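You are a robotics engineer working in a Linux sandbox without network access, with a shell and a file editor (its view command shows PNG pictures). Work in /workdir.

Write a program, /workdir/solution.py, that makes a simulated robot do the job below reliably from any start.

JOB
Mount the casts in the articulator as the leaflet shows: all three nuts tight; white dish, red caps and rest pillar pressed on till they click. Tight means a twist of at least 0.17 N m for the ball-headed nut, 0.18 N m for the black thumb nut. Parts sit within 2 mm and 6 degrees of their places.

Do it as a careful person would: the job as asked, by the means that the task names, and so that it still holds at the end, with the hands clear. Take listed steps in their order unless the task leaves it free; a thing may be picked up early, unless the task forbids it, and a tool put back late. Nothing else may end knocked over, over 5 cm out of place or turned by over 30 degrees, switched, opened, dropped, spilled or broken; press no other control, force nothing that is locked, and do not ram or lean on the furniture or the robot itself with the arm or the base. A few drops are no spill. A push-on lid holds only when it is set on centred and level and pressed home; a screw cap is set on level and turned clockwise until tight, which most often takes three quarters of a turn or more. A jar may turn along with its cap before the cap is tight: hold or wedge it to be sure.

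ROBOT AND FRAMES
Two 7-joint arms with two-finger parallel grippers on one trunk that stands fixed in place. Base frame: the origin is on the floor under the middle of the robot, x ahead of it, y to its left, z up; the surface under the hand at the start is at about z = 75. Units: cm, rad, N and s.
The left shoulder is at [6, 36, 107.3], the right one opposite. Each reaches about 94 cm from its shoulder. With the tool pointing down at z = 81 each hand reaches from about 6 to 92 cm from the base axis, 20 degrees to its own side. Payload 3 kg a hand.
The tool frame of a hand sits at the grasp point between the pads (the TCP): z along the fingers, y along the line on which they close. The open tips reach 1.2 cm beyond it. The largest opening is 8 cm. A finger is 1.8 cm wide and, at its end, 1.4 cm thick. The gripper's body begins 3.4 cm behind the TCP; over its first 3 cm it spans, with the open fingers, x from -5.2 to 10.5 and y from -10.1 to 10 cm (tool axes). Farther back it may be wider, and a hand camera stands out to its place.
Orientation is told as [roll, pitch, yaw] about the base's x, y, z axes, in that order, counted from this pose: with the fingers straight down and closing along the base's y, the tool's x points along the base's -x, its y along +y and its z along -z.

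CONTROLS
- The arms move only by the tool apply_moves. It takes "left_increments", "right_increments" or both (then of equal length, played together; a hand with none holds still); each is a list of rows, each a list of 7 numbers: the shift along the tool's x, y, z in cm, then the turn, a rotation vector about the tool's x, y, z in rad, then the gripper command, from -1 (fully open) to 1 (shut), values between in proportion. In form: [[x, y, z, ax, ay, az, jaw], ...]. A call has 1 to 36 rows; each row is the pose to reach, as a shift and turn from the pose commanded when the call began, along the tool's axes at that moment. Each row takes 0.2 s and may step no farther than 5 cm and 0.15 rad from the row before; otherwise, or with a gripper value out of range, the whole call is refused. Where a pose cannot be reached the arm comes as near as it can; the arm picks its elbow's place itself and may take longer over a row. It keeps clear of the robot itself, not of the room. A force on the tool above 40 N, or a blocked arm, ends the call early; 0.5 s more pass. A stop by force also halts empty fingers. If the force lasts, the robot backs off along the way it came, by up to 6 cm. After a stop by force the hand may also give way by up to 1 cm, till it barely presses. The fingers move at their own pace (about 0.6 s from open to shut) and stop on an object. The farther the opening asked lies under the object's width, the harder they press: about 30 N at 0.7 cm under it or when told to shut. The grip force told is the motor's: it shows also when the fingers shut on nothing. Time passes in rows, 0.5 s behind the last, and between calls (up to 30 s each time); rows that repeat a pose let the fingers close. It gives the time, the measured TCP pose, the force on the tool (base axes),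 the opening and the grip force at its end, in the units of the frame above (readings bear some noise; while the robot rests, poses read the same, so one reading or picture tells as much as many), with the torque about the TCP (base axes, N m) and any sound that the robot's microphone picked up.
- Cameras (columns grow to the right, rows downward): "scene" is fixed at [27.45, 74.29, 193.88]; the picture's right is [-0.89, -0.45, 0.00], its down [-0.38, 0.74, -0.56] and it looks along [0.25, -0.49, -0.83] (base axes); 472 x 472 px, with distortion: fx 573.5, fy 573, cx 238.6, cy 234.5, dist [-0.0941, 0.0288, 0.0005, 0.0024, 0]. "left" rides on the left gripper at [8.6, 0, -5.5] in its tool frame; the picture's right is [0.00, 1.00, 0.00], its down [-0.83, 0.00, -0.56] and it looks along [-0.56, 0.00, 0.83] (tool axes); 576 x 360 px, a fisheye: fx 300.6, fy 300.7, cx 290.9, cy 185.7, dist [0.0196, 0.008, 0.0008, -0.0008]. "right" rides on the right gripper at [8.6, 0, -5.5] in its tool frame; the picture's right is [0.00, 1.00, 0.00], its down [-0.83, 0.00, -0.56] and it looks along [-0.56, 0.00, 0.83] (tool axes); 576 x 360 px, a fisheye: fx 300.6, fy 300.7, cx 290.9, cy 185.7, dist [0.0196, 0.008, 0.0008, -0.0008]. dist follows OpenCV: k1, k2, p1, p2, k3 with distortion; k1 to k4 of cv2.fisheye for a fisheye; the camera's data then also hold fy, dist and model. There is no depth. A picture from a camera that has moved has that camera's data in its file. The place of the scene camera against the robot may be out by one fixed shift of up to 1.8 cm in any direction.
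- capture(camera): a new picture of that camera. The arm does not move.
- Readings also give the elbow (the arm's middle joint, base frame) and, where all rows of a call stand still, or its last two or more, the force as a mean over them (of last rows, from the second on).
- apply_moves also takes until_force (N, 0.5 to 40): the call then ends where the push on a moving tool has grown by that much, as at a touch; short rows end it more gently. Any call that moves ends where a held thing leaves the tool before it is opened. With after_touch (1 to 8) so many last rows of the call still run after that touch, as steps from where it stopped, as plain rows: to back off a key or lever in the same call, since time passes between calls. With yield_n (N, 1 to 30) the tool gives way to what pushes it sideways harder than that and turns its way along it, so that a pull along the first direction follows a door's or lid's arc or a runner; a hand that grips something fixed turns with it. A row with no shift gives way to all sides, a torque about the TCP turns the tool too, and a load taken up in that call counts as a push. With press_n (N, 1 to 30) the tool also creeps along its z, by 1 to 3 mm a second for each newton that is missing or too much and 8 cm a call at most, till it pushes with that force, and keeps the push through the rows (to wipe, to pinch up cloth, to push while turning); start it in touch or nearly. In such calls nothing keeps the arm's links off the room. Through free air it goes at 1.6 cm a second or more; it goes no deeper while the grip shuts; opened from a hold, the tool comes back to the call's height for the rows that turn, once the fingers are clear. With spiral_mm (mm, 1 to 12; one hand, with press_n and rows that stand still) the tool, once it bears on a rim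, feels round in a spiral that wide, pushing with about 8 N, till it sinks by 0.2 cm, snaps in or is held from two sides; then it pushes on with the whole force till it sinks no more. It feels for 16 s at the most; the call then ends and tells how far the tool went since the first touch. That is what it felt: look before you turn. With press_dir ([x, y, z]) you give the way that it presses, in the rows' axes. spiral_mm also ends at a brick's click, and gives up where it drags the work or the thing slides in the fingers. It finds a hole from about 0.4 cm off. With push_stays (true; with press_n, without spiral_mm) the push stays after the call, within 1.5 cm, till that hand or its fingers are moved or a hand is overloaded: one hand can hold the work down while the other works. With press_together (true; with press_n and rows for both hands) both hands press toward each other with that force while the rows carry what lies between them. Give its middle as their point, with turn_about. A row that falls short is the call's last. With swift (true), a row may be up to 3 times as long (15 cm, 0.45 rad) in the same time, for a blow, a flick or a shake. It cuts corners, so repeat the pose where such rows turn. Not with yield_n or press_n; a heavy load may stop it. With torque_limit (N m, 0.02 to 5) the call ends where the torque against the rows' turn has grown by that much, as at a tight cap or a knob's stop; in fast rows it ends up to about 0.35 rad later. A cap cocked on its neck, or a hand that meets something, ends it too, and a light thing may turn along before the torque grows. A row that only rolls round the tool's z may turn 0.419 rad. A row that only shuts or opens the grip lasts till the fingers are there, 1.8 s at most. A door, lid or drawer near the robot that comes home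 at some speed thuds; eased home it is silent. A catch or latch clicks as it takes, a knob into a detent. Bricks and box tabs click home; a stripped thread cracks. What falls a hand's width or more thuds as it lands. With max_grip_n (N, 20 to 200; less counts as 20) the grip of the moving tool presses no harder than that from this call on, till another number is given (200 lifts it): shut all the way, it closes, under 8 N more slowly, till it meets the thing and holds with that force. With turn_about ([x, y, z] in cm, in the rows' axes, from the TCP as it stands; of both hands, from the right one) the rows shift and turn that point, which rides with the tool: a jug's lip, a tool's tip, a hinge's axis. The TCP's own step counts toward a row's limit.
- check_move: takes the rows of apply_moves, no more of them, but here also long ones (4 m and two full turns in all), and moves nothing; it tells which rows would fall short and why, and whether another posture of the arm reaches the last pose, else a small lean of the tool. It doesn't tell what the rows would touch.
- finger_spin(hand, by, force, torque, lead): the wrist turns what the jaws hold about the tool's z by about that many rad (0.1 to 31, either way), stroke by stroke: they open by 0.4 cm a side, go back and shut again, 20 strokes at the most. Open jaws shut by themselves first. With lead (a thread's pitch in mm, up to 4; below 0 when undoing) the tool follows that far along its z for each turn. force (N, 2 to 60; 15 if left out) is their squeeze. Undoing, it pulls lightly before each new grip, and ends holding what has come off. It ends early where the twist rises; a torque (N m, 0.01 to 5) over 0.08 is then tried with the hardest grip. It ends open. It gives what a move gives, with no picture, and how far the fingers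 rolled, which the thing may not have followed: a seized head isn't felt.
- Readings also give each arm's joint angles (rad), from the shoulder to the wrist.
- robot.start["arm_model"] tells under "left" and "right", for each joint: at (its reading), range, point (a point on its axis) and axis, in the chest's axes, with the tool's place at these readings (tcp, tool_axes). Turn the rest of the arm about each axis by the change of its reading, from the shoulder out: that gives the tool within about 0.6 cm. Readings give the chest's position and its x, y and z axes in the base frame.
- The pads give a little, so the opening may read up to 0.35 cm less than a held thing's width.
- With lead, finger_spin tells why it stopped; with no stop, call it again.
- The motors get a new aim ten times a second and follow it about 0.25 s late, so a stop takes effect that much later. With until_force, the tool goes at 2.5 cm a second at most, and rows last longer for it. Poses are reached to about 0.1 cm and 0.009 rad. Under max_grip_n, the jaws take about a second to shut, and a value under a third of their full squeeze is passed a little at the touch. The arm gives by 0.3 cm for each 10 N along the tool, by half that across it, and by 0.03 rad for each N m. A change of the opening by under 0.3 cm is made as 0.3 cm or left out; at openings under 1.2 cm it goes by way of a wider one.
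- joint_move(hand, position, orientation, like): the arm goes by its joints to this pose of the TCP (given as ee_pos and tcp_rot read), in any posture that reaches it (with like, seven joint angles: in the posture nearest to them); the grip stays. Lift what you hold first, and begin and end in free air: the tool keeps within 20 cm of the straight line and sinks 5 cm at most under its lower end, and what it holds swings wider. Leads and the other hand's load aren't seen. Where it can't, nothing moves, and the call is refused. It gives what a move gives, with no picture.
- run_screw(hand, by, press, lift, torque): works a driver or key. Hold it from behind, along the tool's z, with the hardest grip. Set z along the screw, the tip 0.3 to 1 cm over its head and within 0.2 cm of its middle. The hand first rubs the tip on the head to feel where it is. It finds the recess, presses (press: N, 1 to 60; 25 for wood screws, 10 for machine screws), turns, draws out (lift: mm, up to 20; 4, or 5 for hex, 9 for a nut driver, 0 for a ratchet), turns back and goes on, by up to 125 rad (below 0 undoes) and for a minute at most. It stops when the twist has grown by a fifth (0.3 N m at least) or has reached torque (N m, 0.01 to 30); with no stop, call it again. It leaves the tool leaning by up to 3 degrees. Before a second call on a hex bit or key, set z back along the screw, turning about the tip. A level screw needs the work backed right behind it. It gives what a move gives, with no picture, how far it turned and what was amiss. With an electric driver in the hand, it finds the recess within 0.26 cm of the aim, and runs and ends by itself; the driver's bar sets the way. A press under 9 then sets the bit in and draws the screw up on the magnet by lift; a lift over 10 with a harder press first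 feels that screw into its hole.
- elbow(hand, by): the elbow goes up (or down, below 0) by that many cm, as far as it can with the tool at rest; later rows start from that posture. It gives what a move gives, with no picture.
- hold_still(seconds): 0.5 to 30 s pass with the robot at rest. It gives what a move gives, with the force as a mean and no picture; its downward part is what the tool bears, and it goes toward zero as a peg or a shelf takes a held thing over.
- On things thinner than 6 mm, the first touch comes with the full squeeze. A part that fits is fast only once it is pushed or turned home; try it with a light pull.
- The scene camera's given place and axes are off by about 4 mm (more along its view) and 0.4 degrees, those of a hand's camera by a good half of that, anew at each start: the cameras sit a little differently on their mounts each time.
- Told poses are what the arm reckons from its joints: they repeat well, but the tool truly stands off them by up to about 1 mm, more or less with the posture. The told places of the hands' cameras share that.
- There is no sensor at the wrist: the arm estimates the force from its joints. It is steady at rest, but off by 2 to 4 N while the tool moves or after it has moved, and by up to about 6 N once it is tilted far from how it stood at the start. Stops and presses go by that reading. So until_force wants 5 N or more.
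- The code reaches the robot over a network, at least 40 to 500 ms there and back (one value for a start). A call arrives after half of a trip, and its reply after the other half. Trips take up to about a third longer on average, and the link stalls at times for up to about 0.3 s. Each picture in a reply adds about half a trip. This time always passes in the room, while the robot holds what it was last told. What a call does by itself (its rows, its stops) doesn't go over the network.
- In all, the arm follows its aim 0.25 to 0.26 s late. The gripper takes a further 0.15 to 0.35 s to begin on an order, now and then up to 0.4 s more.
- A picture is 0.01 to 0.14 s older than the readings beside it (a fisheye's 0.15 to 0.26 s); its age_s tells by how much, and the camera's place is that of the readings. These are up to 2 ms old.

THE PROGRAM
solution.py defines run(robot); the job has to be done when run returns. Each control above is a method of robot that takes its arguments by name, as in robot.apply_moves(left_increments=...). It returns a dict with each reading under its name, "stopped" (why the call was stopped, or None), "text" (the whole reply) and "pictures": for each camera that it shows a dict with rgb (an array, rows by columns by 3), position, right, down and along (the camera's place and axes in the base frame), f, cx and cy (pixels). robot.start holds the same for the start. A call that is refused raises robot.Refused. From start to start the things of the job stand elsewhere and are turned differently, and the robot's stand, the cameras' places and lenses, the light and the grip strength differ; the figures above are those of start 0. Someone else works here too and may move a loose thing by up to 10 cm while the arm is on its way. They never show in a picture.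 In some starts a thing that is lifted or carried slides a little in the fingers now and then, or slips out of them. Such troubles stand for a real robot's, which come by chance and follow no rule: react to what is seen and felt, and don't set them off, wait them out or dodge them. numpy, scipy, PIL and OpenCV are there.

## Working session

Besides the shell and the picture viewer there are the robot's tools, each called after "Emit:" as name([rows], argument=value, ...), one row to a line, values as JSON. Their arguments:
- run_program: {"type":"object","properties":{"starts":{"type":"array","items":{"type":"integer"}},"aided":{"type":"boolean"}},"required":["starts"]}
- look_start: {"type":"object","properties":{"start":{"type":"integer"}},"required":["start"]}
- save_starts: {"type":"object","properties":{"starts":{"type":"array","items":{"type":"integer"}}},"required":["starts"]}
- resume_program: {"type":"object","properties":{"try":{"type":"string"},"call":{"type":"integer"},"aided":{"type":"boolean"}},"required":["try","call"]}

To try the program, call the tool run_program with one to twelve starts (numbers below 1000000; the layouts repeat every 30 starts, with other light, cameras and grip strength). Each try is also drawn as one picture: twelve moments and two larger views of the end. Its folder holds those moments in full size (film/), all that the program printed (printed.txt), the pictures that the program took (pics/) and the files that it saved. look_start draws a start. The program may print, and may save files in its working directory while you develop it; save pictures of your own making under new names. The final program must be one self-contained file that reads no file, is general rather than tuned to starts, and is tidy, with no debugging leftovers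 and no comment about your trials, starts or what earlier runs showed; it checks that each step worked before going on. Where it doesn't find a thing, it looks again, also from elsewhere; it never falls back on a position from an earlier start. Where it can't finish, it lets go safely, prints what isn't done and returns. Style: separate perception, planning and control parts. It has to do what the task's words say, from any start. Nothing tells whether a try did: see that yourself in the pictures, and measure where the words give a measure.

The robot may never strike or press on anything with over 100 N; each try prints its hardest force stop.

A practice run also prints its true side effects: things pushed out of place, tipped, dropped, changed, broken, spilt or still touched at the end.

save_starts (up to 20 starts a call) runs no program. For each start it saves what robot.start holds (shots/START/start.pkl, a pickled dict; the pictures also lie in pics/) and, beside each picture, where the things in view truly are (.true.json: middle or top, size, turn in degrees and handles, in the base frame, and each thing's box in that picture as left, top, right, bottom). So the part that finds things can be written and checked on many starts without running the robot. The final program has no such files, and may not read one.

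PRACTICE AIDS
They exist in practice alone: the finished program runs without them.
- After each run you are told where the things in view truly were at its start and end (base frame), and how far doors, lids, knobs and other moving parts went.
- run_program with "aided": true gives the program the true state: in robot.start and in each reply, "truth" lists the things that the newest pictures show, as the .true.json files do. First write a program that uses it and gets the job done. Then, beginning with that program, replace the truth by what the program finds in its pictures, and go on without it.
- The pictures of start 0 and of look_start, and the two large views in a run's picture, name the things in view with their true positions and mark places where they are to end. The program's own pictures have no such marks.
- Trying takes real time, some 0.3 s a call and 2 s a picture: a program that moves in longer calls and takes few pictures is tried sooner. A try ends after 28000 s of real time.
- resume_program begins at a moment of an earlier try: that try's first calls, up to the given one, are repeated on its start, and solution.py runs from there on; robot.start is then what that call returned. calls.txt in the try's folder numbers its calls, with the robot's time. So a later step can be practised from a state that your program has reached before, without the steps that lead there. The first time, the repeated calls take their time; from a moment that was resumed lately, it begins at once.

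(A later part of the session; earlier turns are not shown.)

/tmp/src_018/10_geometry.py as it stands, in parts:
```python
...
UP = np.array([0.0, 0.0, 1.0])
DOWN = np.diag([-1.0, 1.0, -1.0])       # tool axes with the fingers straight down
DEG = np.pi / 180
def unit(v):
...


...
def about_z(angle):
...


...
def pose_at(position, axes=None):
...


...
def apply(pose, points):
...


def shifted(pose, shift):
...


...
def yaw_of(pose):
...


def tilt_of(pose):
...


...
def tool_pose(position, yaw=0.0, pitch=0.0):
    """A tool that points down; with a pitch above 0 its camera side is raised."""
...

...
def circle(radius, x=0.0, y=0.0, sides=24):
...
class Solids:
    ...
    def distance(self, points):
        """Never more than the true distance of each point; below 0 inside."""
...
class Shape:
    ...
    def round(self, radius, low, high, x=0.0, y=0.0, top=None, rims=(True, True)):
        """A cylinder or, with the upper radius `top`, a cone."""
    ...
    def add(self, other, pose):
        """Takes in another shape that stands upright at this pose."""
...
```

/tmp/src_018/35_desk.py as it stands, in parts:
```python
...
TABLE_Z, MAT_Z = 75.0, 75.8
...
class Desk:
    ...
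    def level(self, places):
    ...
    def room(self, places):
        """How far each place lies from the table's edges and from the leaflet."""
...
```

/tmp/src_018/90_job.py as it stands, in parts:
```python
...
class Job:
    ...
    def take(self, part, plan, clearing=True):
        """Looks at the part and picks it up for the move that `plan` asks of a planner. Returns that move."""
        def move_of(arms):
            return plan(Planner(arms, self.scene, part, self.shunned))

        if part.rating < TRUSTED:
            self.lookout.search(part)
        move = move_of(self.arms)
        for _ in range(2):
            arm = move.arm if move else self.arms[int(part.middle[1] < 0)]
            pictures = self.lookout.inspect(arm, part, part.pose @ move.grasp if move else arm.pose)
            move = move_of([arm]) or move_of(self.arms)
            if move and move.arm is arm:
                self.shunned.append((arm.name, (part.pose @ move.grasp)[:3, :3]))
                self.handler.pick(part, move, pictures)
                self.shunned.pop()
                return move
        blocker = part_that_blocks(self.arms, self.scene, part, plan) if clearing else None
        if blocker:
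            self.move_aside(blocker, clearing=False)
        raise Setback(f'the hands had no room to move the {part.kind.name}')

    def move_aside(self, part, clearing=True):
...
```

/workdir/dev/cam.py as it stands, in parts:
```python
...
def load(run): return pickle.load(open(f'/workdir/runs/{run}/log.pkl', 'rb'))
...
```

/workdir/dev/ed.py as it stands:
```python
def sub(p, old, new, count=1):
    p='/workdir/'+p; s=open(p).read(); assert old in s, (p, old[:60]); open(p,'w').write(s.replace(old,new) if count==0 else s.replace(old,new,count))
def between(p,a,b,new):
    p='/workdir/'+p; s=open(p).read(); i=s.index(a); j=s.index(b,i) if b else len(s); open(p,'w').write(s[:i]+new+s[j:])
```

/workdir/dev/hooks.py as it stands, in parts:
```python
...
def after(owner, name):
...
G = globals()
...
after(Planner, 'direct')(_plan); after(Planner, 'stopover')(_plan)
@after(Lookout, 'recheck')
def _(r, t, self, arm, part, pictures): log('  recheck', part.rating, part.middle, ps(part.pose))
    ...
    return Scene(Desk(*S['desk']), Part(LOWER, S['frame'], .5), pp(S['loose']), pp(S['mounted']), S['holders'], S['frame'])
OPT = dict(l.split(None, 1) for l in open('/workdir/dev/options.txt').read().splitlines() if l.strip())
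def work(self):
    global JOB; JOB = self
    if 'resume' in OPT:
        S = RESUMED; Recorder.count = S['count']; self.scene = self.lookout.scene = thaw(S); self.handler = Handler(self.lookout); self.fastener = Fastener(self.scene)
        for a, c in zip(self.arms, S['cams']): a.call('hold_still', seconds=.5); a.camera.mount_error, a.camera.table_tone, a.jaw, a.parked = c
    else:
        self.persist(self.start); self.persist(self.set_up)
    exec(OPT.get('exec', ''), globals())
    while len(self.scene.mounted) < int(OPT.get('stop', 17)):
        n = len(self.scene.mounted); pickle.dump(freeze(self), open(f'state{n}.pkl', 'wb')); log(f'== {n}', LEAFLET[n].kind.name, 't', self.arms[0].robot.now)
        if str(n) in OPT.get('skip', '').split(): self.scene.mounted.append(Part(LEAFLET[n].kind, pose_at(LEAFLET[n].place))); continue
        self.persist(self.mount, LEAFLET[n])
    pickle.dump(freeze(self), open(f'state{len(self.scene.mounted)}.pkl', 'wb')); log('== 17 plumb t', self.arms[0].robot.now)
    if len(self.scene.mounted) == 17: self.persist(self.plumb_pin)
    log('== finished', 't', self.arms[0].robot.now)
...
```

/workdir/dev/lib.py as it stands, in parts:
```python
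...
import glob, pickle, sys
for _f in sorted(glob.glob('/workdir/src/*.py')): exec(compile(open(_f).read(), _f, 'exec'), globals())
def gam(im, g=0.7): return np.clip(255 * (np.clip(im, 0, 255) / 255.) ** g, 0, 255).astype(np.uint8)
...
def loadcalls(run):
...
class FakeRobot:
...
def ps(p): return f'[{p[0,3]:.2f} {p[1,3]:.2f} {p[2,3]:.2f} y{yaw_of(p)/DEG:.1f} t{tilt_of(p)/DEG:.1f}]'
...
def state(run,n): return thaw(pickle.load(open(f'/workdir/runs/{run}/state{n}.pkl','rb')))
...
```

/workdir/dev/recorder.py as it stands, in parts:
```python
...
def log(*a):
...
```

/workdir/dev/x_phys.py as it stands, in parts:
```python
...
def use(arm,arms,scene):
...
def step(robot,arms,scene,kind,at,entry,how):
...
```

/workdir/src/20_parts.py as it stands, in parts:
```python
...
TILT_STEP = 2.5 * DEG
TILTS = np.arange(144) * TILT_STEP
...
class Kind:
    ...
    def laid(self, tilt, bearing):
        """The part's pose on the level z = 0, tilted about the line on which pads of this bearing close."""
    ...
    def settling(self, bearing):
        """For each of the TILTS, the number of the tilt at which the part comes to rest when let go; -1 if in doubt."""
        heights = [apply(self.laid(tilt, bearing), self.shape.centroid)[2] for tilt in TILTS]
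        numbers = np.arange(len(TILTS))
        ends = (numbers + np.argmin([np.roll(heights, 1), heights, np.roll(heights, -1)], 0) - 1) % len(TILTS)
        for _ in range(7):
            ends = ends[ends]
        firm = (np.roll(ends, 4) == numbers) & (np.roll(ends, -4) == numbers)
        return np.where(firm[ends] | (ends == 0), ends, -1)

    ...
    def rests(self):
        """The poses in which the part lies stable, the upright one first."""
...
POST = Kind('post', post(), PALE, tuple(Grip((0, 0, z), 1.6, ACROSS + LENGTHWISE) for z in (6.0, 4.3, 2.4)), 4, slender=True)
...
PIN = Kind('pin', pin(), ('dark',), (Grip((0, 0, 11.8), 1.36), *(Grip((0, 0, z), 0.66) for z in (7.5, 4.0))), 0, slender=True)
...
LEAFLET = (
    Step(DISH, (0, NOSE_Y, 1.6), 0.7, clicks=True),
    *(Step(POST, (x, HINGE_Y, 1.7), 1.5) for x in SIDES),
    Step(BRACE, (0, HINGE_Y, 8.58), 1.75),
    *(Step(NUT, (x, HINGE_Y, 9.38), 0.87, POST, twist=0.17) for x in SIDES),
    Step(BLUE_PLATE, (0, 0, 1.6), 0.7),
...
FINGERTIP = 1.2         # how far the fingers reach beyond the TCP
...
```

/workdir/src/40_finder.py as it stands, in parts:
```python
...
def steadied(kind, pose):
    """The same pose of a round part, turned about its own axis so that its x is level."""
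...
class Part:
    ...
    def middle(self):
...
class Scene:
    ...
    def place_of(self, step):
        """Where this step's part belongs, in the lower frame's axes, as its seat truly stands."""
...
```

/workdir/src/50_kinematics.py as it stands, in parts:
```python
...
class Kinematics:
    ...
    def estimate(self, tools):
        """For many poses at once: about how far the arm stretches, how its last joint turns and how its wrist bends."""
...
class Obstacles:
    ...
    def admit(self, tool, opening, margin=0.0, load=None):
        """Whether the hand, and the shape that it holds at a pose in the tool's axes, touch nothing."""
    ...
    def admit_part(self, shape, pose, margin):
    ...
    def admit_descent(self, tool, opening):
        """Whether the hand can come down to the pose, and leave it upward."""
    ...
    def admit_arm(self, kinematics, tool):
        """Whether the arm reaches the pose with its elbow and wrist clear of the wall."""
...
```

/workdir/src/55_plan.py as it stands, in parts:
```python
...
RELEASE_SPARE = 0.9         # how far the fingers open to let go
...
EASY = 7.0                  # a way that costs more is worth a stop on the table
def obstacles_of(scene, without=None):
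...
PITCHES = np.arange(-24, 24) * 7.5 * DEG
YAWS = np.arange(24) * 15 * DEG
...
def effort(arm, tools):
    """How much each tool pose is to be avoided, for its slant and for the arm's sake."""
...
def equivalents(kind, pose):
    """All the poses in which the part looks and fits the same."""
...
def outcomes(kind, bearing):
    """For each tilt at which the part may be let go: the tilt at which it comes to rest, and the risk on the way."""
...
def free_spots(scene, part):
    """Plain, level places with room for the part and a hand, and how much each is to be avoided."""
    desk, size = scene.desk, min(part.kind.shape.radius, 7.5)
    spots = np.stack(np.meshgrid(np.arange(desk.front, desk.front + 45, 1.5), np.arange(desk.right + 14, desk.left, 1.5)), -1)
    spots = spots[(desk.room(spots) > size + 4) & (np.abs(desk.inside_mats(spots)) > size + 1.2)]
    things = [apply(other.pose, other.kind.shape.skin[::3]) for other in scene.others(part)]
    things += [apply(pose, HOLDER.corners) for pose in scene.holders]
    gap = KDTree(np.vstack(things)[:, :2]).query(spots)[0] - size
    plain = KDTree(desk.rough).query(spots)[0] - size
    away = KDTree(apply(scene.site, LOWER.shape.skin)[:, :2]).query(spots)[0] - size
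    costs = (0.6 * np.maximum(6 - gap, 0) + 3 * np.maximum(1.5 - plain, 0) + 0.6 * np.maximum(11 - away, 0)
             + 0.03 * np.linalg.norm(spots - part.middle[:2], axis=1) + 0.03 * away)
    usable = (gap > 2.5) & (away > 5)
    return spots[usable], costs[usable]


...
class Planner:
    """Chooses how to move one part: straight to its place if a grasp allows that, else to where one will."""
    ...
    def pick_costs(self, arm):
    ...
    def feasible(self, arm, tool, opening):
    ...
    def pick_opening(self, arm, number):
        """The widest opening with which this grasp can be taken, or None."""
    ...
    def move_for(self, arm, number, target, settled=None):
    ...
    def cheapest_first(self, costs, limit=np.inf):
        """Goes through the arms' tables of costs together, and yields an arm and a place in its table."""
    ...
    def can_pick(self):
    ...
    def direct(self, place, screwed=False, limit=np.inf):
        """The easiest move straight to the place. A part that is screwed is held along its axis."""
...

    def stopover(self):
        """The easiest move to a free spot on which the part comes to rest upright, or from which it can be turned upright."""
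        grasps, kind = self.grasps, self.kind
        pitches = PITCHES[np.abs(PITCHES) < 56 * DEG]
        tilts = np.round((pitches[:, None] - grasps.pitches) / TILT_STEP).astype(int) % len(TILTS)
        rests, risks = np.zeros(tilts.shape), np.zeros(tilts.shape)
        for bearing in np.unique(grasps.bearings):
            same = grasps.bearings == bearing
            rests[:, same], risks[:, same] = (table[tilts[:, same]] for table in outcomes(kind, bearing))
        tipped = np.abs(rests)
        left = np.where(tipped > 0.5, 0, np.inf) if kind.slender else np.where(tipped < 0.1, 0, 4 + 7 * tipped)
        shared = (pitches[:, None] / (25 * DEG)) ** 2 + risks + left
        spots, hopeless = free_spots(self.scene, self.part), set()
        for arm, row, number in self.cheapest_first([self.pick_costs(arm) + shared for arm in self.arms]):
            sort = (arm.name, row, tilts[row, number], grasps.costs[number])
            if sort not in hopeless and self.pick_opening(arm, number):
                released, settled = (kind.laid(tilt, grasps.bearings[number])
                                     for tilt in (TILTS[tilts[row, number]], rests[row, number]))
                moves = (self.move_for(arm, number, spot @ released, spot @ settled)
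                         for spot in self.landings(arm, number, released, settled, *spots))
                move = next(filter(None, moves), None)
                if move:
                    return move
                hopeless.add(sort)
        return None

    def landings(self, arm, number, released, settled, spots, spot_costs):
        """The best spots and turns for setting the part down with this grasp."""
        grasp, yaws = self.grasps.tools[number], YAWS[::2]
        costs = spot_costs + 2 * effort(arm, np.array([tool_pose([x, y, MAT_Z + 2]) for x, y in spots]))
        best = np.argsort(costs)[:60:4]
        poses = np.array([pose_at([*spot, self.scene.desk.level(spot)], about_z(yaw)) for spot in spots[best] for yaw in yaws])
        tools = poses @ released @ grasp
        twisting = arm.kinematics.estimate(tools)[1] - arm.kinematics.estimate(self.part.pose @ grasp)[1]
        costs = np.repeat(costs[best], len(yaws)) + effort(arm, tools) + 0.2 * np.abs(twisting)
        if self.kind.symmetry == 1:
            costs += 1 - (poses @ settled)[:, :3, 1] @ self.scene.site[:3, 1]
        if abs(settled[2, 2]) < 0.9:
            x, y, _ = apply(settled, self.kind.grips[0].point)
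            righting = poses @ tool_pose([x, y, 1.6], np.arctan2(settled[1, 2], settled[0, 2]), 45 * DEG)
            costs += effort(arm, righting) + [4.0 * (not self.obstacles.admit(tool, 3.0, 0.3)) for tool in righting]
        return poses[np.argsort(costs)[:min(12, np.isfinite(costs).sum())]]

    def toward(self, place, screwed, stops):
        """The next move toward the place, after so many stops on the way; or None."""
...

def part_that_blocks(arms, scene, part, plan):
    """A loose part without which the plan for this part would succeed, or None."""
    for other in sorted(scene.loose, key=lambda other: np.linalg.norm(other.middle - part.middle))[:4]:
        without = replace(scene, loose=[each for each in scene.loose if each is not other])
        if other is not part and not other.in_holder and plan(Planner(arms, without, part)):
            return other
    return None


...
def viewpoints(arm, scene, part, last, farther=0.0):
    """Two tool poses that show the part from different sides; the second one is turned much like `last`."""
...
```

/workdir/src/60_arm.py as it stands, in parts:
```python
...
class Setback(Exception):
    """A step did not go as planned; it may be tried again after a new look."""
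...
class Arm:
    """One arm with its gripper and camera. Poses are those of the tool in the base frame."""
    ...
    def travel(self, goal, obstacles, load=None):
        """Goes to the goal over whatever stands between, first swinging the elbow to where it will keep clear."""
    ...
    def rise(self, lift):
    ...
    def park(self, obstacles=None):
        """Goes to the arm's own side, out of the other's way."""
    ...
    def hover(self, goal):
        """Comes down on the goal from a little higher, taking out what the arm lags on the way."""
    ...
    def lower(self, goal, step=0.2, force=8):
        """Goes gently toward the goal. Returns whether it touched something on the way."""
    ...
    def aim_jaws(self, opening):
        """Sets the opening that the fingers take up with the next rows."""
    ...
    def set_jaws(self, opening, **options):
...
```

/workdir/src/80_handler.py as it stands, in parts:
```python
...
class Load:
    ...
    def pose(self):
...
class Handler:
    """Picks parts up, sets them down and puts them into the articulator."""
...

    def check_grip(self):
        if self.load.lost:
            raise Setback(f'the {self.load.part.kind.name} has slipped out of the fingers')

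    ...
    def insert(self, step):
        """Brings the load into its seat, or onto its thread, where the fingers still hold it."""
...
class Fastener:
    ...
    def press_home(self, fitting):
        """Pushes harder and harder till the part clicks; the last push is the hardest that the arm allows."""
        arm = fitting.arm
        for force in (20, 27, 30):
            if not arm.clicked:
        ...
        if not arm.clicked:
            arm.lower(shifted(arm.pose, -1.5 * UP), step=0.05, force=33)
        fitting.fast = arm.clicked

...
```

```bash
cd /workdir; python3 - <<'E'
import sys; sys.path.insert(0,'/workdir/dev')
from ed import *
sub('src/80_handler.py',"arm.lower(shifted(arm.pose, -1.5 * UP), step=0.05, force=33)","arm.lower(shifted(arm.pose, -2.0 * UP), step=0.06, force=33)")
sub('dev/hooks.py',"def work(self):",'''_carry = Handler.carry
DROPS = eval(OPT.get('drop', '{}'))
def carry(self, tool):
    name, arm = self.load.part.kind.name, self.load.move.arm
    if DROPS.get(name) and DROPS[name].pop(0):
        rng = np.random.default_rng(int(abs(arm.pose[0, 3]) * 1000)); share = rng.uniform(0.2, 0.65)
        mid = shifted(arm.pose, share * (tool - arm.pose)[:3, 3] * [1, 1, 0] + UP); obs = obstacles_of(self.scene, self.load.part)
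        while not obs.admit(mid, arm.opening, 1.0, self.load.body): mid = shifted(mid, UP)
        arm.travel(mid, obs, self.load.body); arm.set_jaws(self.load.move.width + 1.5); arm.set_jaws(0); log('  INJECTED drop', name, ps(mid))
    _carry(self, tool)
Handler.carry = carry
def work(self):''')
E
cd dev; cat > t10.py <<'E'
from lib import *
import time
def chain(arms,scene,part,step):
    out=[]; t0=time.time()
    for stops in range(5):
        m=Planner(arms,scene,part).toward(scene.frame.pose@scene.place_of(step),step.twist>0,stops)
        if not m: out.append('NONE'); break
        a,b=part.pose@m.grasp,m.target@m.grasp
        out.append(f"{m.arm.name[0]} {np.arccos(-a[2,2])/DEG*np.sign(a[2,0]):.0f}/{np.arccos(-b[2,2])/DEG*np.sign(b[2,0]):.0f} z{m.grasp[2,3]:.1f}"+('' if m.settled is None else f' t{tilt_of(m.settled)/DEG:.0f}@{m.target[0,3]:.0f},{m.target[1,3]:.0f}')+(' NOVIEW' if len(viewpoints(m.arm,scene,part,a))<2 else ''))
        if m.settled is None: break
        part.pose=steadied(part.kind,m.settled)
    return ' | '.join(out)+f' {time.time()-t0:.0f}s'
if __name__=='__main__':
    rng=np.random.default_rng(1)
    for run,n,kind in(('018_start45',2,POST),('018_start42',1,POST),('018_start42',12,PIN),('018_start60',12,PIN)):
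        st,_=loadcalls(run); arms=[Arm(FakeRobot(st),h) for h in('left','right')]
        for trial in range(6):
            scene=state(run,n); part=[p for p in scene.loose if p.kind is kind][0]; obs=obstacles_of(scene,part); home=part.middle
            while True:
                place=home+rng.uniform(.1,1)*(scene.frame.middle-home)+rng.normal(0,4,3); yaw=rng.uniform(0,6.3)
                if run=='018_start45' and trial==0: place,yaw=np.array([71.05,-7.1,0]),210*DEG
                part.pose=steadied(kind,pose_at([*place[:2],scene.desk.level(place)],about_z(yaw))@kind.rests[1])
                if obs.admit_part(kind.shape,shifted(part.pose,.1*UP),0.0) or (run=='018_start45' and trial==0): break
            print(run,kind.name,place[:2].round(),round(yaw/DEG),'d%.0f'%np.linalg.norm((place-scene.frame.middle)[:2]),chain(arms,scene,part,LEAFLET[n]))
E
python3 t10.py; python3 t9.py
```

```text
018_start45 post [71. -7.] 210 d11 NONE 0s
018_start45 post [68. 19.] 10 d21 l -8/-8 z1.8 t90@63,43 | l 0/0 z6.0 t90@63,43 | l 0/0 z6.0 t90@63,43 | l 0/0 z6.0 t90@63,43 | l 0/0 z6.0 t90@63,43 1s
018_start45 post [64. 12.] 347 d13 l 0/0 z4.3 t90@61,44 | l 0/0 z6.0 t90@61,44 | l 0/0 z6.0 t90@61,44 | l 0/0 z6.0 t90@61,44 | l 0/0 z6.0 t90@61,44 1s
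018_start45 post [62.  7.] 303 d8 l -8/-8 z4.2 t90@67,50 | l 0/0 z6.0 t90@67,50 | l 0/0 z6.0 t90@67,50 | l 0/0 z6.0 t90@67,50 | l 0/0 z6.0 t90@67,50 0s
018_start45 post [71. 31.] 170 d33 l 0/-0 z2.4 t90@76,41 | l 0/-0 z6.0 t90@76,41 | l 0/-0 z6.0 t90@76,41 | l 0/-0 z6.0 t90@76,41 | l 0/-0 z6.0 t90@76,41 1s
018_start45 post [64. 13.] 292 d14 l 0/0 z2.4 t90@67,50 | l 0/0 z6.0 t90@67,50 | l 0/0 z6.0 t90@67,50 | l 0/0 z6.0 t90@67,50 | l 0/0 z6.0 t90@67,50 0s
018_start42 post [62. 31.] 252 d28 l 45/-45 z6.3 0s
018_start42 post [69. 13.] 162 d12 l 0/-0 z4.3 t90@46,-23 | r 45/-45 z6.3 0s
018_start42 post [60. 22.] 113 d18 l 0/-0 z6.0 t90@45,25 | l 0/-0 z6.0 t90@45,25 | l 0/-0 z6.0 t90@45,25 | l 0/-0 z6.0 t90@45,25 | l 0/-0 z6.0 t90@45,25 0s
018_start42 post [58. 11.] 181 d8 l 0/0 z6.0 t90@52,-18 | l 45/-45 z6.3 0s
018_start42 post [60. 11.] 54 d7 l 0/-0 z4.3 t90@44,-22 | r 45/-45 z4.6 0s
018_start42 post [58. 12.] 304 d8 r 0/-0 z6.0 t90@46,-17 | r 45/-45 z6.3 0s
018_start42 pin [ 56. -15.] 188 d19 l 35/-53 z12.4 0s
018_start42 pin [ 66. -15.] 357 d19 r -2/0 z11.8 t88@43,-21 | r 50/-37 z12.2 1s
018_start42 pin [ 64. -18.] 103 d22 r -2/0 z11.8 t88@52,-27 | r 50/-37 z12.2 1s
018_start42 pin [ 76. -14.] 291 d24 r 35/-52 z12.4 0s
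018_start42 pin [ 53. -15.] 203 d20 l 50/-38 z12.2 0s
018_start42 pin [ 66. -19.] 264 d24 r -35/53 z12.0 0s
018_start60 pin [ 71. -13.] 27 d16 r -2/0 z4.0 t88@72,-33 | r 35/-53 z12.4 0s
018_start60 pin [ 77. -27.] 57 d32 r -10/-8 z11.7 t88@72,-33 | r 35/-53 z12.4 0s
018_start60 pin [ 75. -22.] 69 d26 r -2/0 z11.8 t88@72,-33 | r 35/-53 z12.4 1s
018_start60 pin [ 66. -15.] 288 d17 r 50/-38 z12.2 0s
018_start60 pin [ 71. -22.] 95 d24 r -2/0 z11.8 t88@72,-33 | r 35/-53 z12.4 1s
018_start60 pin [ 69. -12.] 219 d14 l 35/-52 z12.0 0s
red cap (50, -22) r -30/52 pad t180>98>90@45,-15 | r -30/52 pad t90>8>0@45,-15 | l 0/0 pad 3s
red cap (88, -22) r 52/-30 pad t180>98>90@56,-28 | r 45/-30 pad t90>15>0@56,-28 | r 0/0 pad 2s
ball-headed nut (50, -22) r 10/-15 pad t115>90>90@48,-18 | r 45/-30 pad t90>15>0@47,-17 | l 0/0 pad 2s
ball-headed nut (50, 22) l -3/22 pad t115>90>90@51,22 | l 45/-30 pad t90>15>0@50,21 | l 0/0 pad 1s
ball-headed nut (86, -22) NONE 0s
ball-headed nut (30, -36) r 23/23 pad t0>0>0@47,-17 | l 0/0 pad 0s
red cap (27, -32) r 23/23 pad 0s
white dish (50, -22) r 45/-37 pad t180>98>90@54,-30 | r 52/-30 pad t90>8>0@54,-29 | r 0/0 pad 2s
thumb nut (50, -22) r 52/-30 pad t90>8>0@49,-16 | r 0/-0 pad 1s
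post (50, -22) r 0/-0 pad t90>90>90@48,-28 | r 0/-0 pad t90>90>90@48,-28 | r 0/-0 pad t90>90>90@48,-28 | r 45/-45 pad 0s
pin (50, -22) r 50/-37 pad 0s
orange plate (50, -22) r nan/nan pad t142>142>142@51,-28 | r nan/nan pad t142>142>142@51,-28 | r nan/nan pad t142>142>142@51,-28 | r nan/nan pad t142>142>142@51,-28 | r nan/nan pad t142>142>142@51,-28 1s
wax bite (34, 39) NONE 0s
blue cast (35, 36) l 15/15 pad 0s/workdir/dev/t9.py:13: RuntimeWarning: invalid value encountered in arccos
  out.append(f"{m.arm.name[0]} {np.arccos(-a[2,2])/DEG*np.sign(a[2,0]):.0f}/{np.arccos(-b[2,2])/DEG*np.sign(b[2,0]):.0f} pad{inverse(m.grasp)[:3,3].round(1).tolist() if 0 else ''}"+('' if m.settled is None else f' t{tilt_of(part.pose)/DEG:.0f}>{tilt_of(m.target)/DEG:.0f}>{tilt_of(m.settled)/DEG:.0f}@{m.target[0,3]:.0f},{m.target[1,3]:.0f}')+(' NOVIEW' if len(viewpoints(m.arm,scene,part,a))<2 else ''))
```

```bash
cd /workdir/dev; cat > t11.py <<'E'
from lib import *
run,n,kind='018_start45',2,POST
st,_=loadcalls(run); arms=[Arm(FakeRobot(st),h) for h in('left','right')]
scene=state(run,n); part=[p for p in scene.loose if p.kind is kind][0]; step=LEAFLET[n]
print(ps(scene.frame.pose),ps(scene.desk.leaflet),[(p.kind.name,p.middle.round().tolist()) for p in scene.loose if np.linalg.norm(p.middle-scene.frame.middle)<26])
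part.pose=steadied(kind,pose_at([71.05,-7.1,75],about_z(210*DEG))@kind.rests[1]); print(ps(part.pose),part.middle,apply(part.pose,[0,0,8.6]))
pl=Planner(arms,scene,part); G=pl.grasps
for arm in arms:
    c=pl.pick_costs(arm); ok=[k for k in np.argsort(c)[:np.isfinite(c).sum()] if pl.pick_opening(arm,k)]; print(arm.name,np.isfinite(c).sum(),len(ok),[(round(c[k],1),G.tools[k][2,3].round(1)) for k in ok[:5]])
    place=scene.frame.pose@scene.place_of(step)
    for g in equivalents(kind,place):
      for k in np.flatnonzero((np.abs(np.abs(G.pitches)-45*DEG)<.01)&(G.costs==0.3)&(G.bearings==0)):
        t=g@G.tools[k]; print('  ',arm.name,round(G.pitches[k]/DEG),round(yaw_of(t[:3,:3]@DOWN.T)/DEG),np.round(arm.kinematics.estimate(t),1),effort(arm,t).round(1),pl.obstacles.admit_descent(t,2.5),pl.obstacles.admit_arm(arm.kinematics,t))
print(len(free_spots(scene,part)[0]))
E
python3 t11.py; rm -rf /tmp/old; mkdir -p /tmp/old; sed 's#/workdir/src/\*.py#/tmp/src_018/*.py#' lib.py > /tmp/old/lib.py; cp t9.py /tmp/old/; cd /tmp/old; python3 t9.py 2>/dev/null | grep -E 'NONE|wax|86'
```

```text
[61.96 -0.88 74.95 y-89.6 t0.0] [88.80 -2.20 75.00 y1.0 t0.0] [('upper frame', [66.0, -22.0, 78.0]), ('blue cast', [50.0, 20.0, 78.0]), ('blue plate', [69.0, 15.0, 77.0]), ('wax bite', [56.0, -24.0, 76.0]), ('brace', [77.0, 19.0, 77.0]), ('thumb nut', [60.0, 18.0, 76.0]), ('red cap', [48.0, -12.0, 76.0])]
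[74.77 -4.95 75.80 y120.0 t90.0] [71.05 -7.1  75.8 ] [67.32609076 -9.25       75.8       ]
left 182 0 []
   left -45 0 [56.7  1.2 -0.1] 6.6 True True
   left 45 0 [80.4  0.5  2. ] inf True False
   left -45 90 [76.3 -3.9  1.9] inf False False
   left 45 90 [59.7  1.6  0.3] 3.5 False True
   left -45 -180 [80.4 -2.7  2. ] inf True False
   left 45 -180 [56.7 -1.9 -0.1] 6.6 True True
   left -45 -90 [59.7 -1.6  0.3] 3.2 False True
   left 45 -90 [76.3 -0.8  1.9] inf True False
right 265 0 []
   right -45 0 [50.7  1.1 -0.3] 12.3 True False
   right 45 0 [76.1  0.4  2.1] inf True False
   right -45 90 [56.  -1.7  0.4] 3.2 False True
   right 45 90 [69.  -0.9  1.6] 5.0 False True
   right -45 -180 [76.1 -2.8  2.1] inf True False
   right 45 -180 [50.7 -2.1 -0.3] 12.3 True False
   right -45 -90 [69.   2.3  1.6] inf False False
   right 45 -90 [56.   1.5  0.4] 3.4 True True
147
ball-headed nut (86, -22) NONE 0s
wax bite (34, 39) NONE 0s
```

```bash
cd /workdir; cat > /tmp/e2.py <<'E'
import sys; sys.path.insert(0,'/workdir/dev')
from ed import *
N='src/55_plan.py'
sub(N,'''    def stopover(self):
        """The easiest move to a free spot on which the part comes to rest upright, or from which it can be turned upright."""
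''','''    def slanted_costs(self, place):
        """For each arm, the effort of holding the part at its place with the slanted grasp that it gets when it lies."""
        grasps = [pose_at(self.kind.grips[0].point) @ tool_pose([0, 0, 0], np.pi / 2, -lean * DEG) for lean in (37.5, 45)]
        tools = (equivalents(self.kind, place)[:, None] @ grasps).reshape(-1, 4, 4)
        opening = self.kind.grips[0].width + RELEASE_SPARE
        return {arm: min([2 * effort(arm, tool) for tool in tools if self.feasible(arm, tool, opening)], default=30.0)
                for arm in self.arms}

    def stopover(self, onward=None):
        """The easiest move to a free spot on which the part comes to rest upright, or from which it can be turned upright.

        `onward` tells what the move after that would cost each arm; without it the same arm is to go on.
        """
''')
sub(N,"                         for spot in self.landings(arm, number, released, settled, *spots))",
      "                         for spot in self.landings(arm, number, released, settled, *spots, onward or {arm: 0.0}))")
between(N,"    def landings(self","def part_that_blocks",'''    def landings(self, arm, number, released, settled, spots, spot_costs, onward):
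        """The best spots and turns for setting the part down with this grasp."""
        grasp, yaws = self.grasps.tools[number], YAWS[::2]

        def next_effort(tools):
            return np.min([cost + effort(other, tools) for other, cost in onward.items()], 0)
        overhead = np.array([tool_pose([x, y, MAT_Z + 2]) for x, y in spots])
        costs = spot_costs + effort(arm, overhead) + next_effort(overhead)
        best = np.argsort(costs)[:60:4]
        poses = np.array([pose_at([*spot, self.scene.desk.level(spot)], about_z(yaw)) for spot in spots[best] for yaw in yaws])
        tools = poses @ released @ grasp
        twisting = arm.kinematics.estimate(tools)[1] - arm.kinematics.estimate(self.part.pose @ grasp)[1]
        costs = np.repeat(costs[best], len(yaws)) + effort(arm, tools) + 0.2 * np.abs(twisting)
        if self.kind.symmetry == 1:
            costs += 1 - (poses @ settled)[:, :3, 1] @ self.scene.site[:3, 1]
        if abs(settled[2, 2]) < 0.9:
            x, y, _ = apply(settled, self.kind.grips[0].point)
            righting = poses @ tool_pose([x, y, 1.6], np.arctan2(settled[1, 2], settled[0, 2]), 45 * DEG)
            costs += next_effort(righting) + [4.0 * (not self.obstacles.admit(tool, 3.0, 0.3)) for tool in righting]
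        return poses[np.argsort(costs)[:min(12, np.isfinite(costs).sum())]]

    def toward(self, place, screwed, stops):
        """The next move toward the place, after so many stops on the way; or None."""
        if self.kind.slender:
            limit = np.inf if self.part.in_holder else EASY * (2.2 + 0.8 * stops)
            return self.direct(place, limit=limit) or self.stopover(self.slanted_costs(place)) or self.direct(place)
        return self.direct(place, screwed, EASY * (1 + 0.3 * stops)) or self.stopover() or self.direct(place, screwed)


@dataclass
class Shove:
    """One arm's shut fingertips come down behind a part and push it along the desk."""
    arm: object
    start: np.ndarray
    end: np.ndarray


def shove_for(arms, scene, part):
    """The easiest push that takes a part which the hands can't get round to where they can; or None."""
    shape, desk = part.kind.shape, scene.desk
    others, everything = obstacles_of(scene, without=part), obstacles_of(scene)
    centre, options = apply(part.pose, shape.centroid), []
    for bearing in YAWS:
        way = about_z(bearing)[:, 0]
        free = list(itertools.takewhile(lambda s: others.admit_part(shape, shifted(part.pose, s * way + 0.3 * UP), 0.0)
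                                        and desk.room(centre + s * way) > shape.radius, range(1, 11)))
        for length, arm, yaw, pitch in itertools.product(free[3::3], arms, bearing + YAWS[::6], (0, 20 * DEG, -20 * DEG)):
            tool = tool_pose([*centre[:2], desk.level(centre) + FINGERTIP + 0.3 + 0.6 * abs(pitch)], yaw, pitch)
            cost = effort(arm, np.array([shifted(tool, -3 * way), shifted(tool, length * way)])).sum() + 0.15 * length
            options += [(cost, arm, tool, bearing, length)] * int(np.isfinite(cost))

    @lru_cache(None)
    def helps(bearing, length):
        moved = Part(part.kind, shifted(part.pose, length * about_z(bearing)[:, 0]))
        return Planner(arms, replace(scene, loose=[other for other in scene.loose if other is not part]), moved).can_pick()
    for _, arm, tool, bearing, length in sorted(options, key=lambda option: option[0]):
        way = about_z(bearing)[:, 0]
        behind = (shifted(tool, -s * way) for s in np.arange(1.2, shape.radius + 2.6, 0.25))
        start = next((pose for pose in behind if everything.admit(pose, 0.0)), None)
        if start is not None and everything.admit_descent(start, 0.0):
            path = [shifted(start, s * way) for s in range(length + 2)]
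            if (all(others.admit(pose, 0.0) for pose in path) and others.admit_arm(arm.kinematics, start)
                    and helps(bearing, length)):
                return Shove(arm, start, shifted(start, (length + 0.6) * way))
    return None


''')
H='src/80_handler.py'
sub(H,'''    def check_grip(self):''','''    def shove(self, part, shove):
        arm = shove.arm
        self.lookout.park(but=arm)
        arm.aim_jaws(0.0)
        arm.travel(shifted(shove.start, 5 * UP), obstacles_of(self.scene))
        arm.hover(shifted(shove.start, 3.5 * UP))
        if not arm.lower(shove.start, step=0.5):
            arm.lower(shove.end, step=0.5)
            part.pose = shifted(part.pose, (arm.pose - shove.start)[:3, 3] * [1, 1, 0])
        arm.rise(5.0)

    def check_grip(self):''')
J='src/90_job.py'
sub(J,'''        blocker = part_that_blocks(self.arms, self.scene, part, plan) if clearing else None
        if blocker:
            self.move_aside(blocker, clearing=False)
        raise Setback(f'the hands had no room to move the {part.kind.name}')
''','''        if clearing:
            self.make_room(part, plan)
        raise Setback(f'the hands had no room to move the {part.kind.name}')

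    def make_room(self, part, plan):
        """Moves away the loose part that shuts this one in, or else pushes this one into the open."""
        blocker = part_that_blocks(self.arms, self.scene, part, plan)
        shove = None if blocker or part.in_holder else shove_for(self.arms, self.scene, part)
        if blocker:
            self.move_aside(blocker, clearing=False)
        elif shove:
            self.handler.shove(part, shove)
''')
sub('dev/hooks.py',"@after(Lookout, 'recheck')","@after(G, 'shove_for')\ndef _(r, t, *a): log('  shove', f'{t:.1f}s', r and (r.arm.name, ps(r.start), ps(r.end)))\n@after(Lookout, 'recheck')")
sub('dev/t10.py',"        if not m: out.append('NONE'); break\n","""        if not m:
            s=shove_for(arms,scene,part)
            if not s: out.append('NONE'); break
            d=(s.end-s.start)[:3,3]; out.append(f'shove {s.arm.name[0]} {d[:2].round()} lean {np.arccos(-s.start[2,2])/DEG:.0f}'); part.pose=shifted(part.pose,d-.6*unit(d)); continue
""")
E
python3 /tmp/e2.py; cd dev; python3 t10.py 2>&1 | cut -c1-170
```

```text
018_start45 post [71. -7.] 210 d11 shove r [ 0. -5.] lean 0 | r 0/-0 z6.0 t90@57,-33 | r 0/-0 z6.0 t90@57,-33 | r 0/-0 z6.0 t90@57,-33 | r 0/-0 z6.0 t90@57,-33 1s
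018_start45 post [68. 19.] 10 d21 l -8/-8 z1.8 t90@63,43 | l 0/0 z6.0 t90@63,43 | l 0/0 z6.0 t90@63,43 | l 0/0 z6.0 t90@63,43 | l 0/0 z6.0 t90@63,43 1s
018_start45 post [64. 12.] 347 d13 l 0/0 z4.3 t90@61,44 | l 0/0 z6.0 t90@61,44 | l 0/0 z6.0 t90@61,44 | l 0/0 z6.0 t90@61,44 | l 0/0 z6.0 t90@61,44 1s
018_start45 post [62.  7.] 303 d8 l -8/-8 z4.2 t90@67,50 | l 0/0 z6.0 t90@67,50 | l 0/0 z6.0 t90@67,50 | l 0/0 z6.0 t90@67,50 | l 0/0 z6.0 t90@67,50 1s
018_start45 post [71. 31.] 170 d33 l 0/-0 z2.4 t90@76,41 | l 0/-0 z6.0 t90@76,41 | l 0/-0 z6.0 t90@76,41 | l 0/-0 z6.0 t90@76,41 | l 0/-0 z6.0 t90@76,41 1s
018_start45 post [64. 13.] 292 d14 l 0/0 z2.4 t90@67,50 | l 0/0 z6.0 t90@67,50 | l 0/0 z6.0 t90@67,50 | l 0/0 z6.0 t90@67,50 | l 0/0 z6.0 t90@67,50 1s
018_start42 post [62. 31.] 252 d28 l 0/-0 z6.0 t90@50,-23 | r 45/-45 z4.6 0s
018_start42 post [69. 13.] 162 d12 l 0/-0 z4.3 t90@50,-23 | r 45/-45 z4.6 0s
018_start42 post [60. 22.] 113 d18 l 0/-0 z6.0 t90@46,-23 | r 45/-45 z6.3 0s
018_start42 post [58. 11.] 181 d8 l 0/0 z6.0 t90@50,-23 | r 45/-45 z4.6 0s
018_start42 post [60. 11.] 54 d7 l 0/-0 z4.3 t90@44,-22 | r 45/-45 z4.6 0s
018_start42 post [58. 12.] 304 d8 r 0/-0 z6.0 t90@46,-17 | r 45/-45 z6.3 0s
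018_start42 pin [ 56. -15.] 188 d19 l 35/-53 z12.4 0s
018_start42 pin [ 66. -15.] 357 d19 r -2/0 z11.8 t88@43,-21 | r 50/-37 z12.2 1s
018_start42 pin [ 64. -18.] 103 d22 r -2/0 z11.8 t88@52,-27 | r 50/-37 z12.2 1s
018_start42 pin [ 76. -14.] 291 d24 r 35/-52 z12.4 0s
018_start42 pin [ 53. -15.] 203 d20 l 50/-38 z12.2 0s
018_start42 pin [ 66. -19.] 264 d24 r -35/53 z12.0 0s
018_start60 pin [ 71. -13.] 27 d16 r -2/0 z4.0 t88@72,-33 | r 35/-53 z12.4 1s
018_start60 pin [ 77. -27.] 57 d32 r -10/-8 z11.7 t88@72,-33 | r 35/-53 z12.4 1s
018_start60 pin [ 75. -22.] 69 d26 r -2/0 z11.8 t88@72,-33 | r 35/-53 z12.4 1s
018_start60 pin [ 66. -15.] 288 d17 r 50/-38 z12.2 0s
018_start60 pin [ 71. -22.] 95 d24 r -2/0 z11.8 t88@72,-33 | r 35/-53 z12.4 1s
018_start60 pin [ 69. -12.] 219 d14 r 2/-0 z11.8 t88@72,-21 | r 2/-0 z11.8 t88@72,-21 | r 2/-0 z11.8 t88@72,-21 | r 2/-0 z11.8 t88@72,-21 | r 2/-0 z11.8 t88@72,-21 4s
```

```bash
cd /workdir/dev; cat > t11.py <<'E'
from lib import *
import matplotlib; matplotlib.use('Agg')
E
cat > t11.py <<'E'
from lib import *
def draw(scene,part,extra=()):
    im=np.full((900,1100,3),255,np.uint8); T=lambda p:np.stack([550-8*np.asarray(p)[...,1],900-8*(np.asarray(p)[...,0]-5)],-1).astype(np.int32)
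    for m in scene.desk.mats: cv2.fillConvexPoly(im,T(m),(200,235,200))
    cv2.polylines(im,[cv2.convexHull(T(scene.desk.leaflet_body))],True,(0,0,0))
    cv2.polylines(im,[T([[120,scene.desk.right],[scene.desk.front,scene.desk.right],[scene.desk.front,scene.desk.left],[120,scene.desk.left]])],False,(0,0,0))
    for p in T(free_spots(scene,part)[0]): cv2.circle(im,tuple(map(int,p)),2,(255,150,0),-1)
    for p in scene.others():
        for b in p.kind.shape.bodies: cv2.fillConvexPoly(im,cv2.convexHull(T(apply(p.pose,b))),(0,0,255) if p is part else (90,90,90))
    return im[100:750]
if __name__=='__main__':
  ims=[]
  for run,n,kind,place,yaw in(('018_start45',2,POST,(71.05,-7.1),210),('018_start60',12,PIN,(69,-12),219)):
    st,_=loadcalls(run); arms=[Arm(FakeRobot(st),h) for h in('left','right')]
    scene=state(run,n); part=[p for p in scene.loose if p.kind is kind][0]; step=LEAFLET[n]; goal=scene.frame.pose@scene.place_of(step)
    part.pose=steadied(kind,pose_at([*np.add(place,[0,-5*(kind is POST)]),75],about_z(yaw*DEG))@kind.rests[1])
    pl=Planner(arms,scene,part); on=pl.slanted_costs(goal); print({a.name:round(c,1) for a,c in on.items()}); m=pl.stopover(on); part.pose=steadied(kind,m.settled)
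    pl=Planner(arms,scene,part); G=pl.grasps; print(ps(part.pose),'axis',part.pose[:3,2].round(2))
    for arm in arms:
        c=pl.pick_costs(arm); ks=np.flatnonzero((G.tools[:,2,2]<-.55)&np.isfinite(c)); ok=[k for k in ks if pl.pick_opening(arm,k)]
        print(arm.name,len(ks),len(ok),[(round(c[k],1),round(G.pitches[k]/DEG),G.tools[k][2,3].round(1)) for k in sorted(ok,key=lambda k:c[k])[:5]])
    ims.append(draw(scene,part))
  cv2.imwrite('/workdir/view/a.png',cv2.resize(np.vstack(ims),None,fx=.7,fy=.7,interpolation=cv2.INTER_AREA))
E
python3 t11.py
```

```text
{'left': np.float64(6.5), 'right': np.float64(4.5)}
[57.45 -33.10 76.60 y-180.0 t90.0] axis [-0. -1.  0.]
left 0 0 []
right 75 5 [(np.float64(5.2), -52, np.float64(6.2)), (np.float64(5.7), -52, np.float64(4.5)), (np.float64(6.2), -52, np.float64(2.6)), (np.float64(6.7), -45, np.float64(4.6)), (np.float64(7.2), -45, np.float64(2.7))]
{'left': np.float64(4.5), 'right': np.float64(4.5)}Traceback (most recent call last):
  File "/workdir/dev/t11.py", line 17, in <module>
    pl=Planner(arms,scene,part); on=pl.slanted_costs(goal); print({a.name:round(c,1) for a,c in on.items()}); m=pl.stopover(on); part.pose=steadied(kind,m.settled)
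                                                                                                                                                         ^^^^^^^^^
AttributeError: 'NoneType' object has no attribute 'settled'
```

View /workdir/view/a.png

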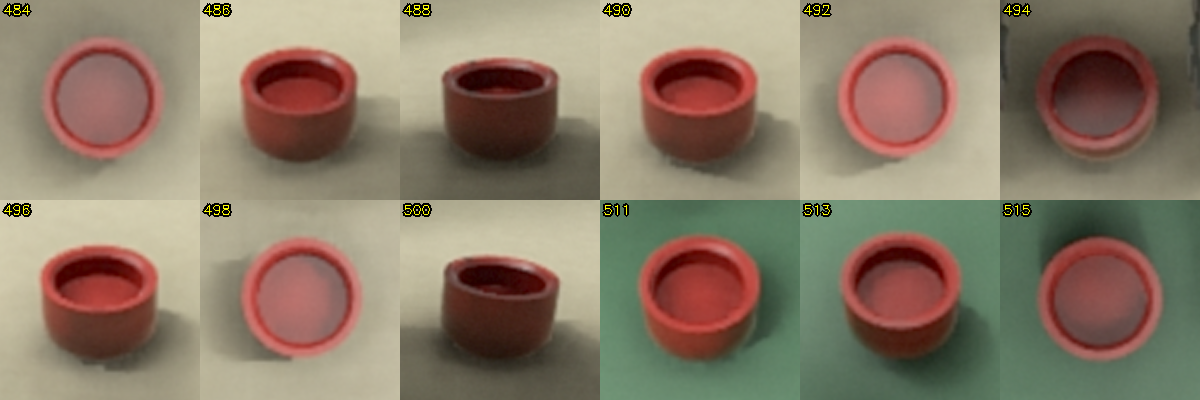

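```bash
cd /workdir; cat > /tmp/e3.py <<'E'
import sys; sys.path.insert(0,'/workdir/dev')
from ed import *
N='src/55_plan.py'
between(N,"    def slanted_costs(self","    def landings(self",'''    def slanted_costs(self, place):
        """The arms that can hold the part at its place with the slanted grasp that it gets when it lies, and their efforts."""
        grip = self.kind.grips[0]
        grasps = [pose_at(grip.point) @ tool_pose([0, 0, 0], np.pi / 2, -lean * DEG) for lean in (45, 52.5)]
        tools = (equivalents(self.kind, place)[:, None] @ grasps).reshape(-1, 4, 4)
        return {arm: min([2 * effort(arm, tool) for tool in tools if self.feasible(arm, tool, grip.width + RELEASE_SPARE)],
                         default=np.inf) for arm in self.arms}

    def elsewhere(self, pose):
        """A planner for the part as it would lie at this pose."""
        rest = replace(self.scene, loose=[other for other in self.scene.loose if other is not self.part])
        return Planner(self.arms, rest, Part(self.kind, steadied(self.kind, pose)))

    def stopover(self, place=None):
        """The easiest move to a free spot on which the part comes to rest upright, or from which it can be turned upright.

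        With a place, a slender part is laid so that the next move can stand it there.
        """
        grasps, kind = self.grasps, self.kind
        pitches = PITCHES[np.abs(PITCHES) < 56 * DEG]
        tilts = np.round((pitches[:, None] - grasps.pitches) / TILT_STEP).astype(int) % len(TILTS)
        rests, risks = np.zeros(tilts.shape), np.zeros(tilts.shape)
        for bearing in np.unique(grasps.bearings):
            same = grasps.bearings == bearing
            rests[:, same], risks[:, same] = (table[tilts[:, same]] for table in outcomes(kind, bearing))
        tipped = np.abs(rests)
        left = np.where(tipped > 0.5, 0, np.inf) if kind.slender else np.where(tipped < 0.1, 0, 4 + 7 * tipped)
        shared = (pitches[:, None] / (25 * DEG)) ** 2 + risks + left
        spots, hopeless = free_spots(self.scene, self.part), set()
        onward = None if place is None else self.slanted_costs(place)
        for arm, row, number in self.cheapest_first([self.pick_costs(arm) + shared for arm in self.arms]):
            sort = (arm.name, row, tilts[row, number], grasps.costs[number])
            if sort not in hopeless and self.pick_opening(arm, number):
                released, settled = (kind.laid(tilt, grasps.bearings[number])
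                                     for tilt in (TILTS[tilts[row, number]], rests[row, number]))
                moves = [self.move_for(arm, number, spot @ released, spot @ settled)
                         for spot in self.landings(arm, number, released, settled, *spots, onward or {arm: 0.0})]
                moves = list(filter(None, moves))
                if moves:
                    return next((move for move in moves if onward and self.elsewhere(move.settled).direct(place)), moves[0])
                hopeless.add(sort)
        return None

''')
sub(N,'''            return self.direct(place, limit=limit) or self.stopover(self.slanted_costs(place)) or self.direct(place)
''','''            return self.direct(place, limit=limit) or (self.stopover(place) if stops < 3 else None) or self.direct(place)
''')
sub(N,'''             + 0.03 * np.linalg.norm(spots - part.middle[:2], axis=1) + 0.03 * away)
    usable = (gap > 2.5) & (away > 5)
''','''             + 0.03 * np.linalg.norm(spots - part.middle[:2], axis=1) + 0.03 * away
             + 3 * np.maximum(2.5 - gap, 0) + 3 * np.maximum(5 - away, 0))
    usable = (gap > 0.8) & (away > 2.8)
''')
sub(N,'''    for other in sorted(scene.loose, key=lambda other: np.linalg.norm(other.middle - part.middle))[:4]:
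''','''    def distance(other):
        return np.linalg.norm(other.middle - [part.middle, scene.frame.middle], axis=1).min() - other.kind.shape.radius
    for other in sorted(scene.loose, key=distance)[:7]:
''')
sub(N,'''        moved = Part(part.kind, shifted(part.pose, length * about_z(bearing)[:, 0]))
        return Planner(arms, replace(scene, loose=[other for other in scene.loose if other is not part]), moved).can_pick()
''','''        return Planner(arms, scene, part).elsewhere(shifted(part.pose, length * about_z(bearing)[:, 0])).can_pick()
''')
sub('dev/t10.py',"""            s=shove_for(""","""            b=part_that_blocks(arms,scene,part,lambda p:p.toward(scene.frame.pose@scene.place_of(step),step.twist>0,stops))
            if b:
                m=Planner(arms,scene,b).stopover(); out.append(f'clear {b.kind.name} {m and m.settled[:2,3].round()}')
                if not m: break
                b.pose=m.settled; continue
            s=shove_for(""")
sub('dev/t10.py',"    for stops in range(5):\n","    stops=0\n    for _ in range(7):\n")
sub('dev/t10.py',"        part.pose=steadied(part.kind,m.settled)\n","        part.pose=steadied(part.kind,m.settled); stops+=1\n")
E
python3 /tmp/e3.py; cd dev; python3 t10.py 2>&1 | cut -c1-170
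```

```text
018_start45 post [71. -7.] 210 d11 shove r [ 0. -5.] lean 0 | r 0/-0 z6.0 t90@58,-8 | l 0/0 z6.0 t90@74,49 | l 0/0 z6.0 t90@74,49 | shove l [5. 0.] lean 0 | shove l [-2. 
018_start45 post [68. 19.] 10 d21 l -8/-8 z1.8 t90@63,43 | l 0/0 z6.0 t90@63,43 | l 0/0 z6.0 t90@63,43 | shove l [5. 0.] lean 0 | shove l [5. 0.] lean 0 | shove l [5. 0.]
018_start45 post [64. 12.] 347 d13 l 0/0 z4.3 t90@61,44 | l 0/0 z6.0 t90@61,44 | l 0/0 z6.0 t90@61,44 | shove l [5. 0.] lean 0 | shove l [5. 0.] lean 0 | shove l [5. 0.] 
018_start45 post [62.  7.] 303 d8 l -8/-8 z4.2 t90@67,50 | l 0/0 z6.0 t90@67,50 | l 0/0 z6.0 t90@67,50 | shove l [5. 0.] lean 0 | shove l [5. 0.] lean 0 | shove l [0. 5.]
018_start45 post [71. 31.] 170 d33 l 0/-0 z2.4 t90@76,41 | l 0/-0 z6.0 t90@76,41 | l 0/-0 z6.0 t90@76,41 | shove l [5. 0.] lean 0 | shove l [-2.  4.] lean 0 | shove l [1.
018_start45 post [64. 13.] 292 d14 l 0/0 z2.4 t90@67,50 | l 0/0 z6.0 t90@67,50 | l 0/0 z6.0 t90@67,50 | shove l [5. 0.] lean 0 | shove l [5. 0.] lean 0 | shove l [0. 5.] 
018_start42 post [62. 31.] 252 d28 l 0/-0 z6.0 t90@50,-23 | r 45/-45 z4.6 0s
018_start42 post [69. 13.] 162 d12 l 0/-0 z4.3 t90@50,-23 | r 45/-45 z4.6 0s
018_start42 post [60. 22.] 113 d18 l 0/-0 z6.0 t90@46,-23 | r 45/-45 z6.3 0s
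018_start42 post [58. 11.] 181 d8 l 0/0 z6.0 t90@50,-23 | r 45/-45 z4.6 0s
018_start42 post [60. 11.] 54 d7 l 0/-0 z4.3 t90@44,-22 | r 45/-45 z4.6 0s
018_start42 post [58. 12.] 304 d8 r 0/-0 z6.0 t90@46,-17 | r 45/-45 z6.3 0s
018_start42 pin [ 56. -15.] 188 d19 l 35/-53 z12.4 0s
018_start42 pin [ 66. -15.] 357 d19 r -2/0 z11.8 t88@43,-21 | r 50/-37 z12.2 1s
018_start42 pin [ 64. -18.] 103 d22 r -2/0 z11.8 t88@52,-27 | r 50/-37 z12.2 1s
018_start42 pin [ 76. -14.] 291 d24 r 35/-52 z12.4 0s
018_start42 pin [ 53. -15.] 203 d20 l 50/-38 z12.2 0s
018_start42 pin [ 66. -19.] 264 d24 r -35/53 z12.0 0s
018_start60 pin [ 71. -13.] 27 d16 r -2/0 z4.0 t88@76,-33 | r 35/-53 z12.4 1s
018_start60 pin [ 77. -27.] 57 d32 r -10/-8 z11.7 t88@76,-33 | r 35/-53 z12.4 1s
018_start60 pin [ 75. -22.] 69 d26 r -2/0 z11.8 t88@76,-33 | r 35/-53 z12.4 1s
018_start60 pin [ 66. -15.] 288 d17 r 50/-38 z12.2 0s
018_start60 pin [ 71. -22.] 95 d24 r -2/0 z11.8 t88@76,-33 | r 35/-53 z12.4 1s
018_start60 pin [ 69. -12.] 219 d14 r 2/-0 z11.8 t88@76,-33 | r 35/-53 z12.4 2s
```

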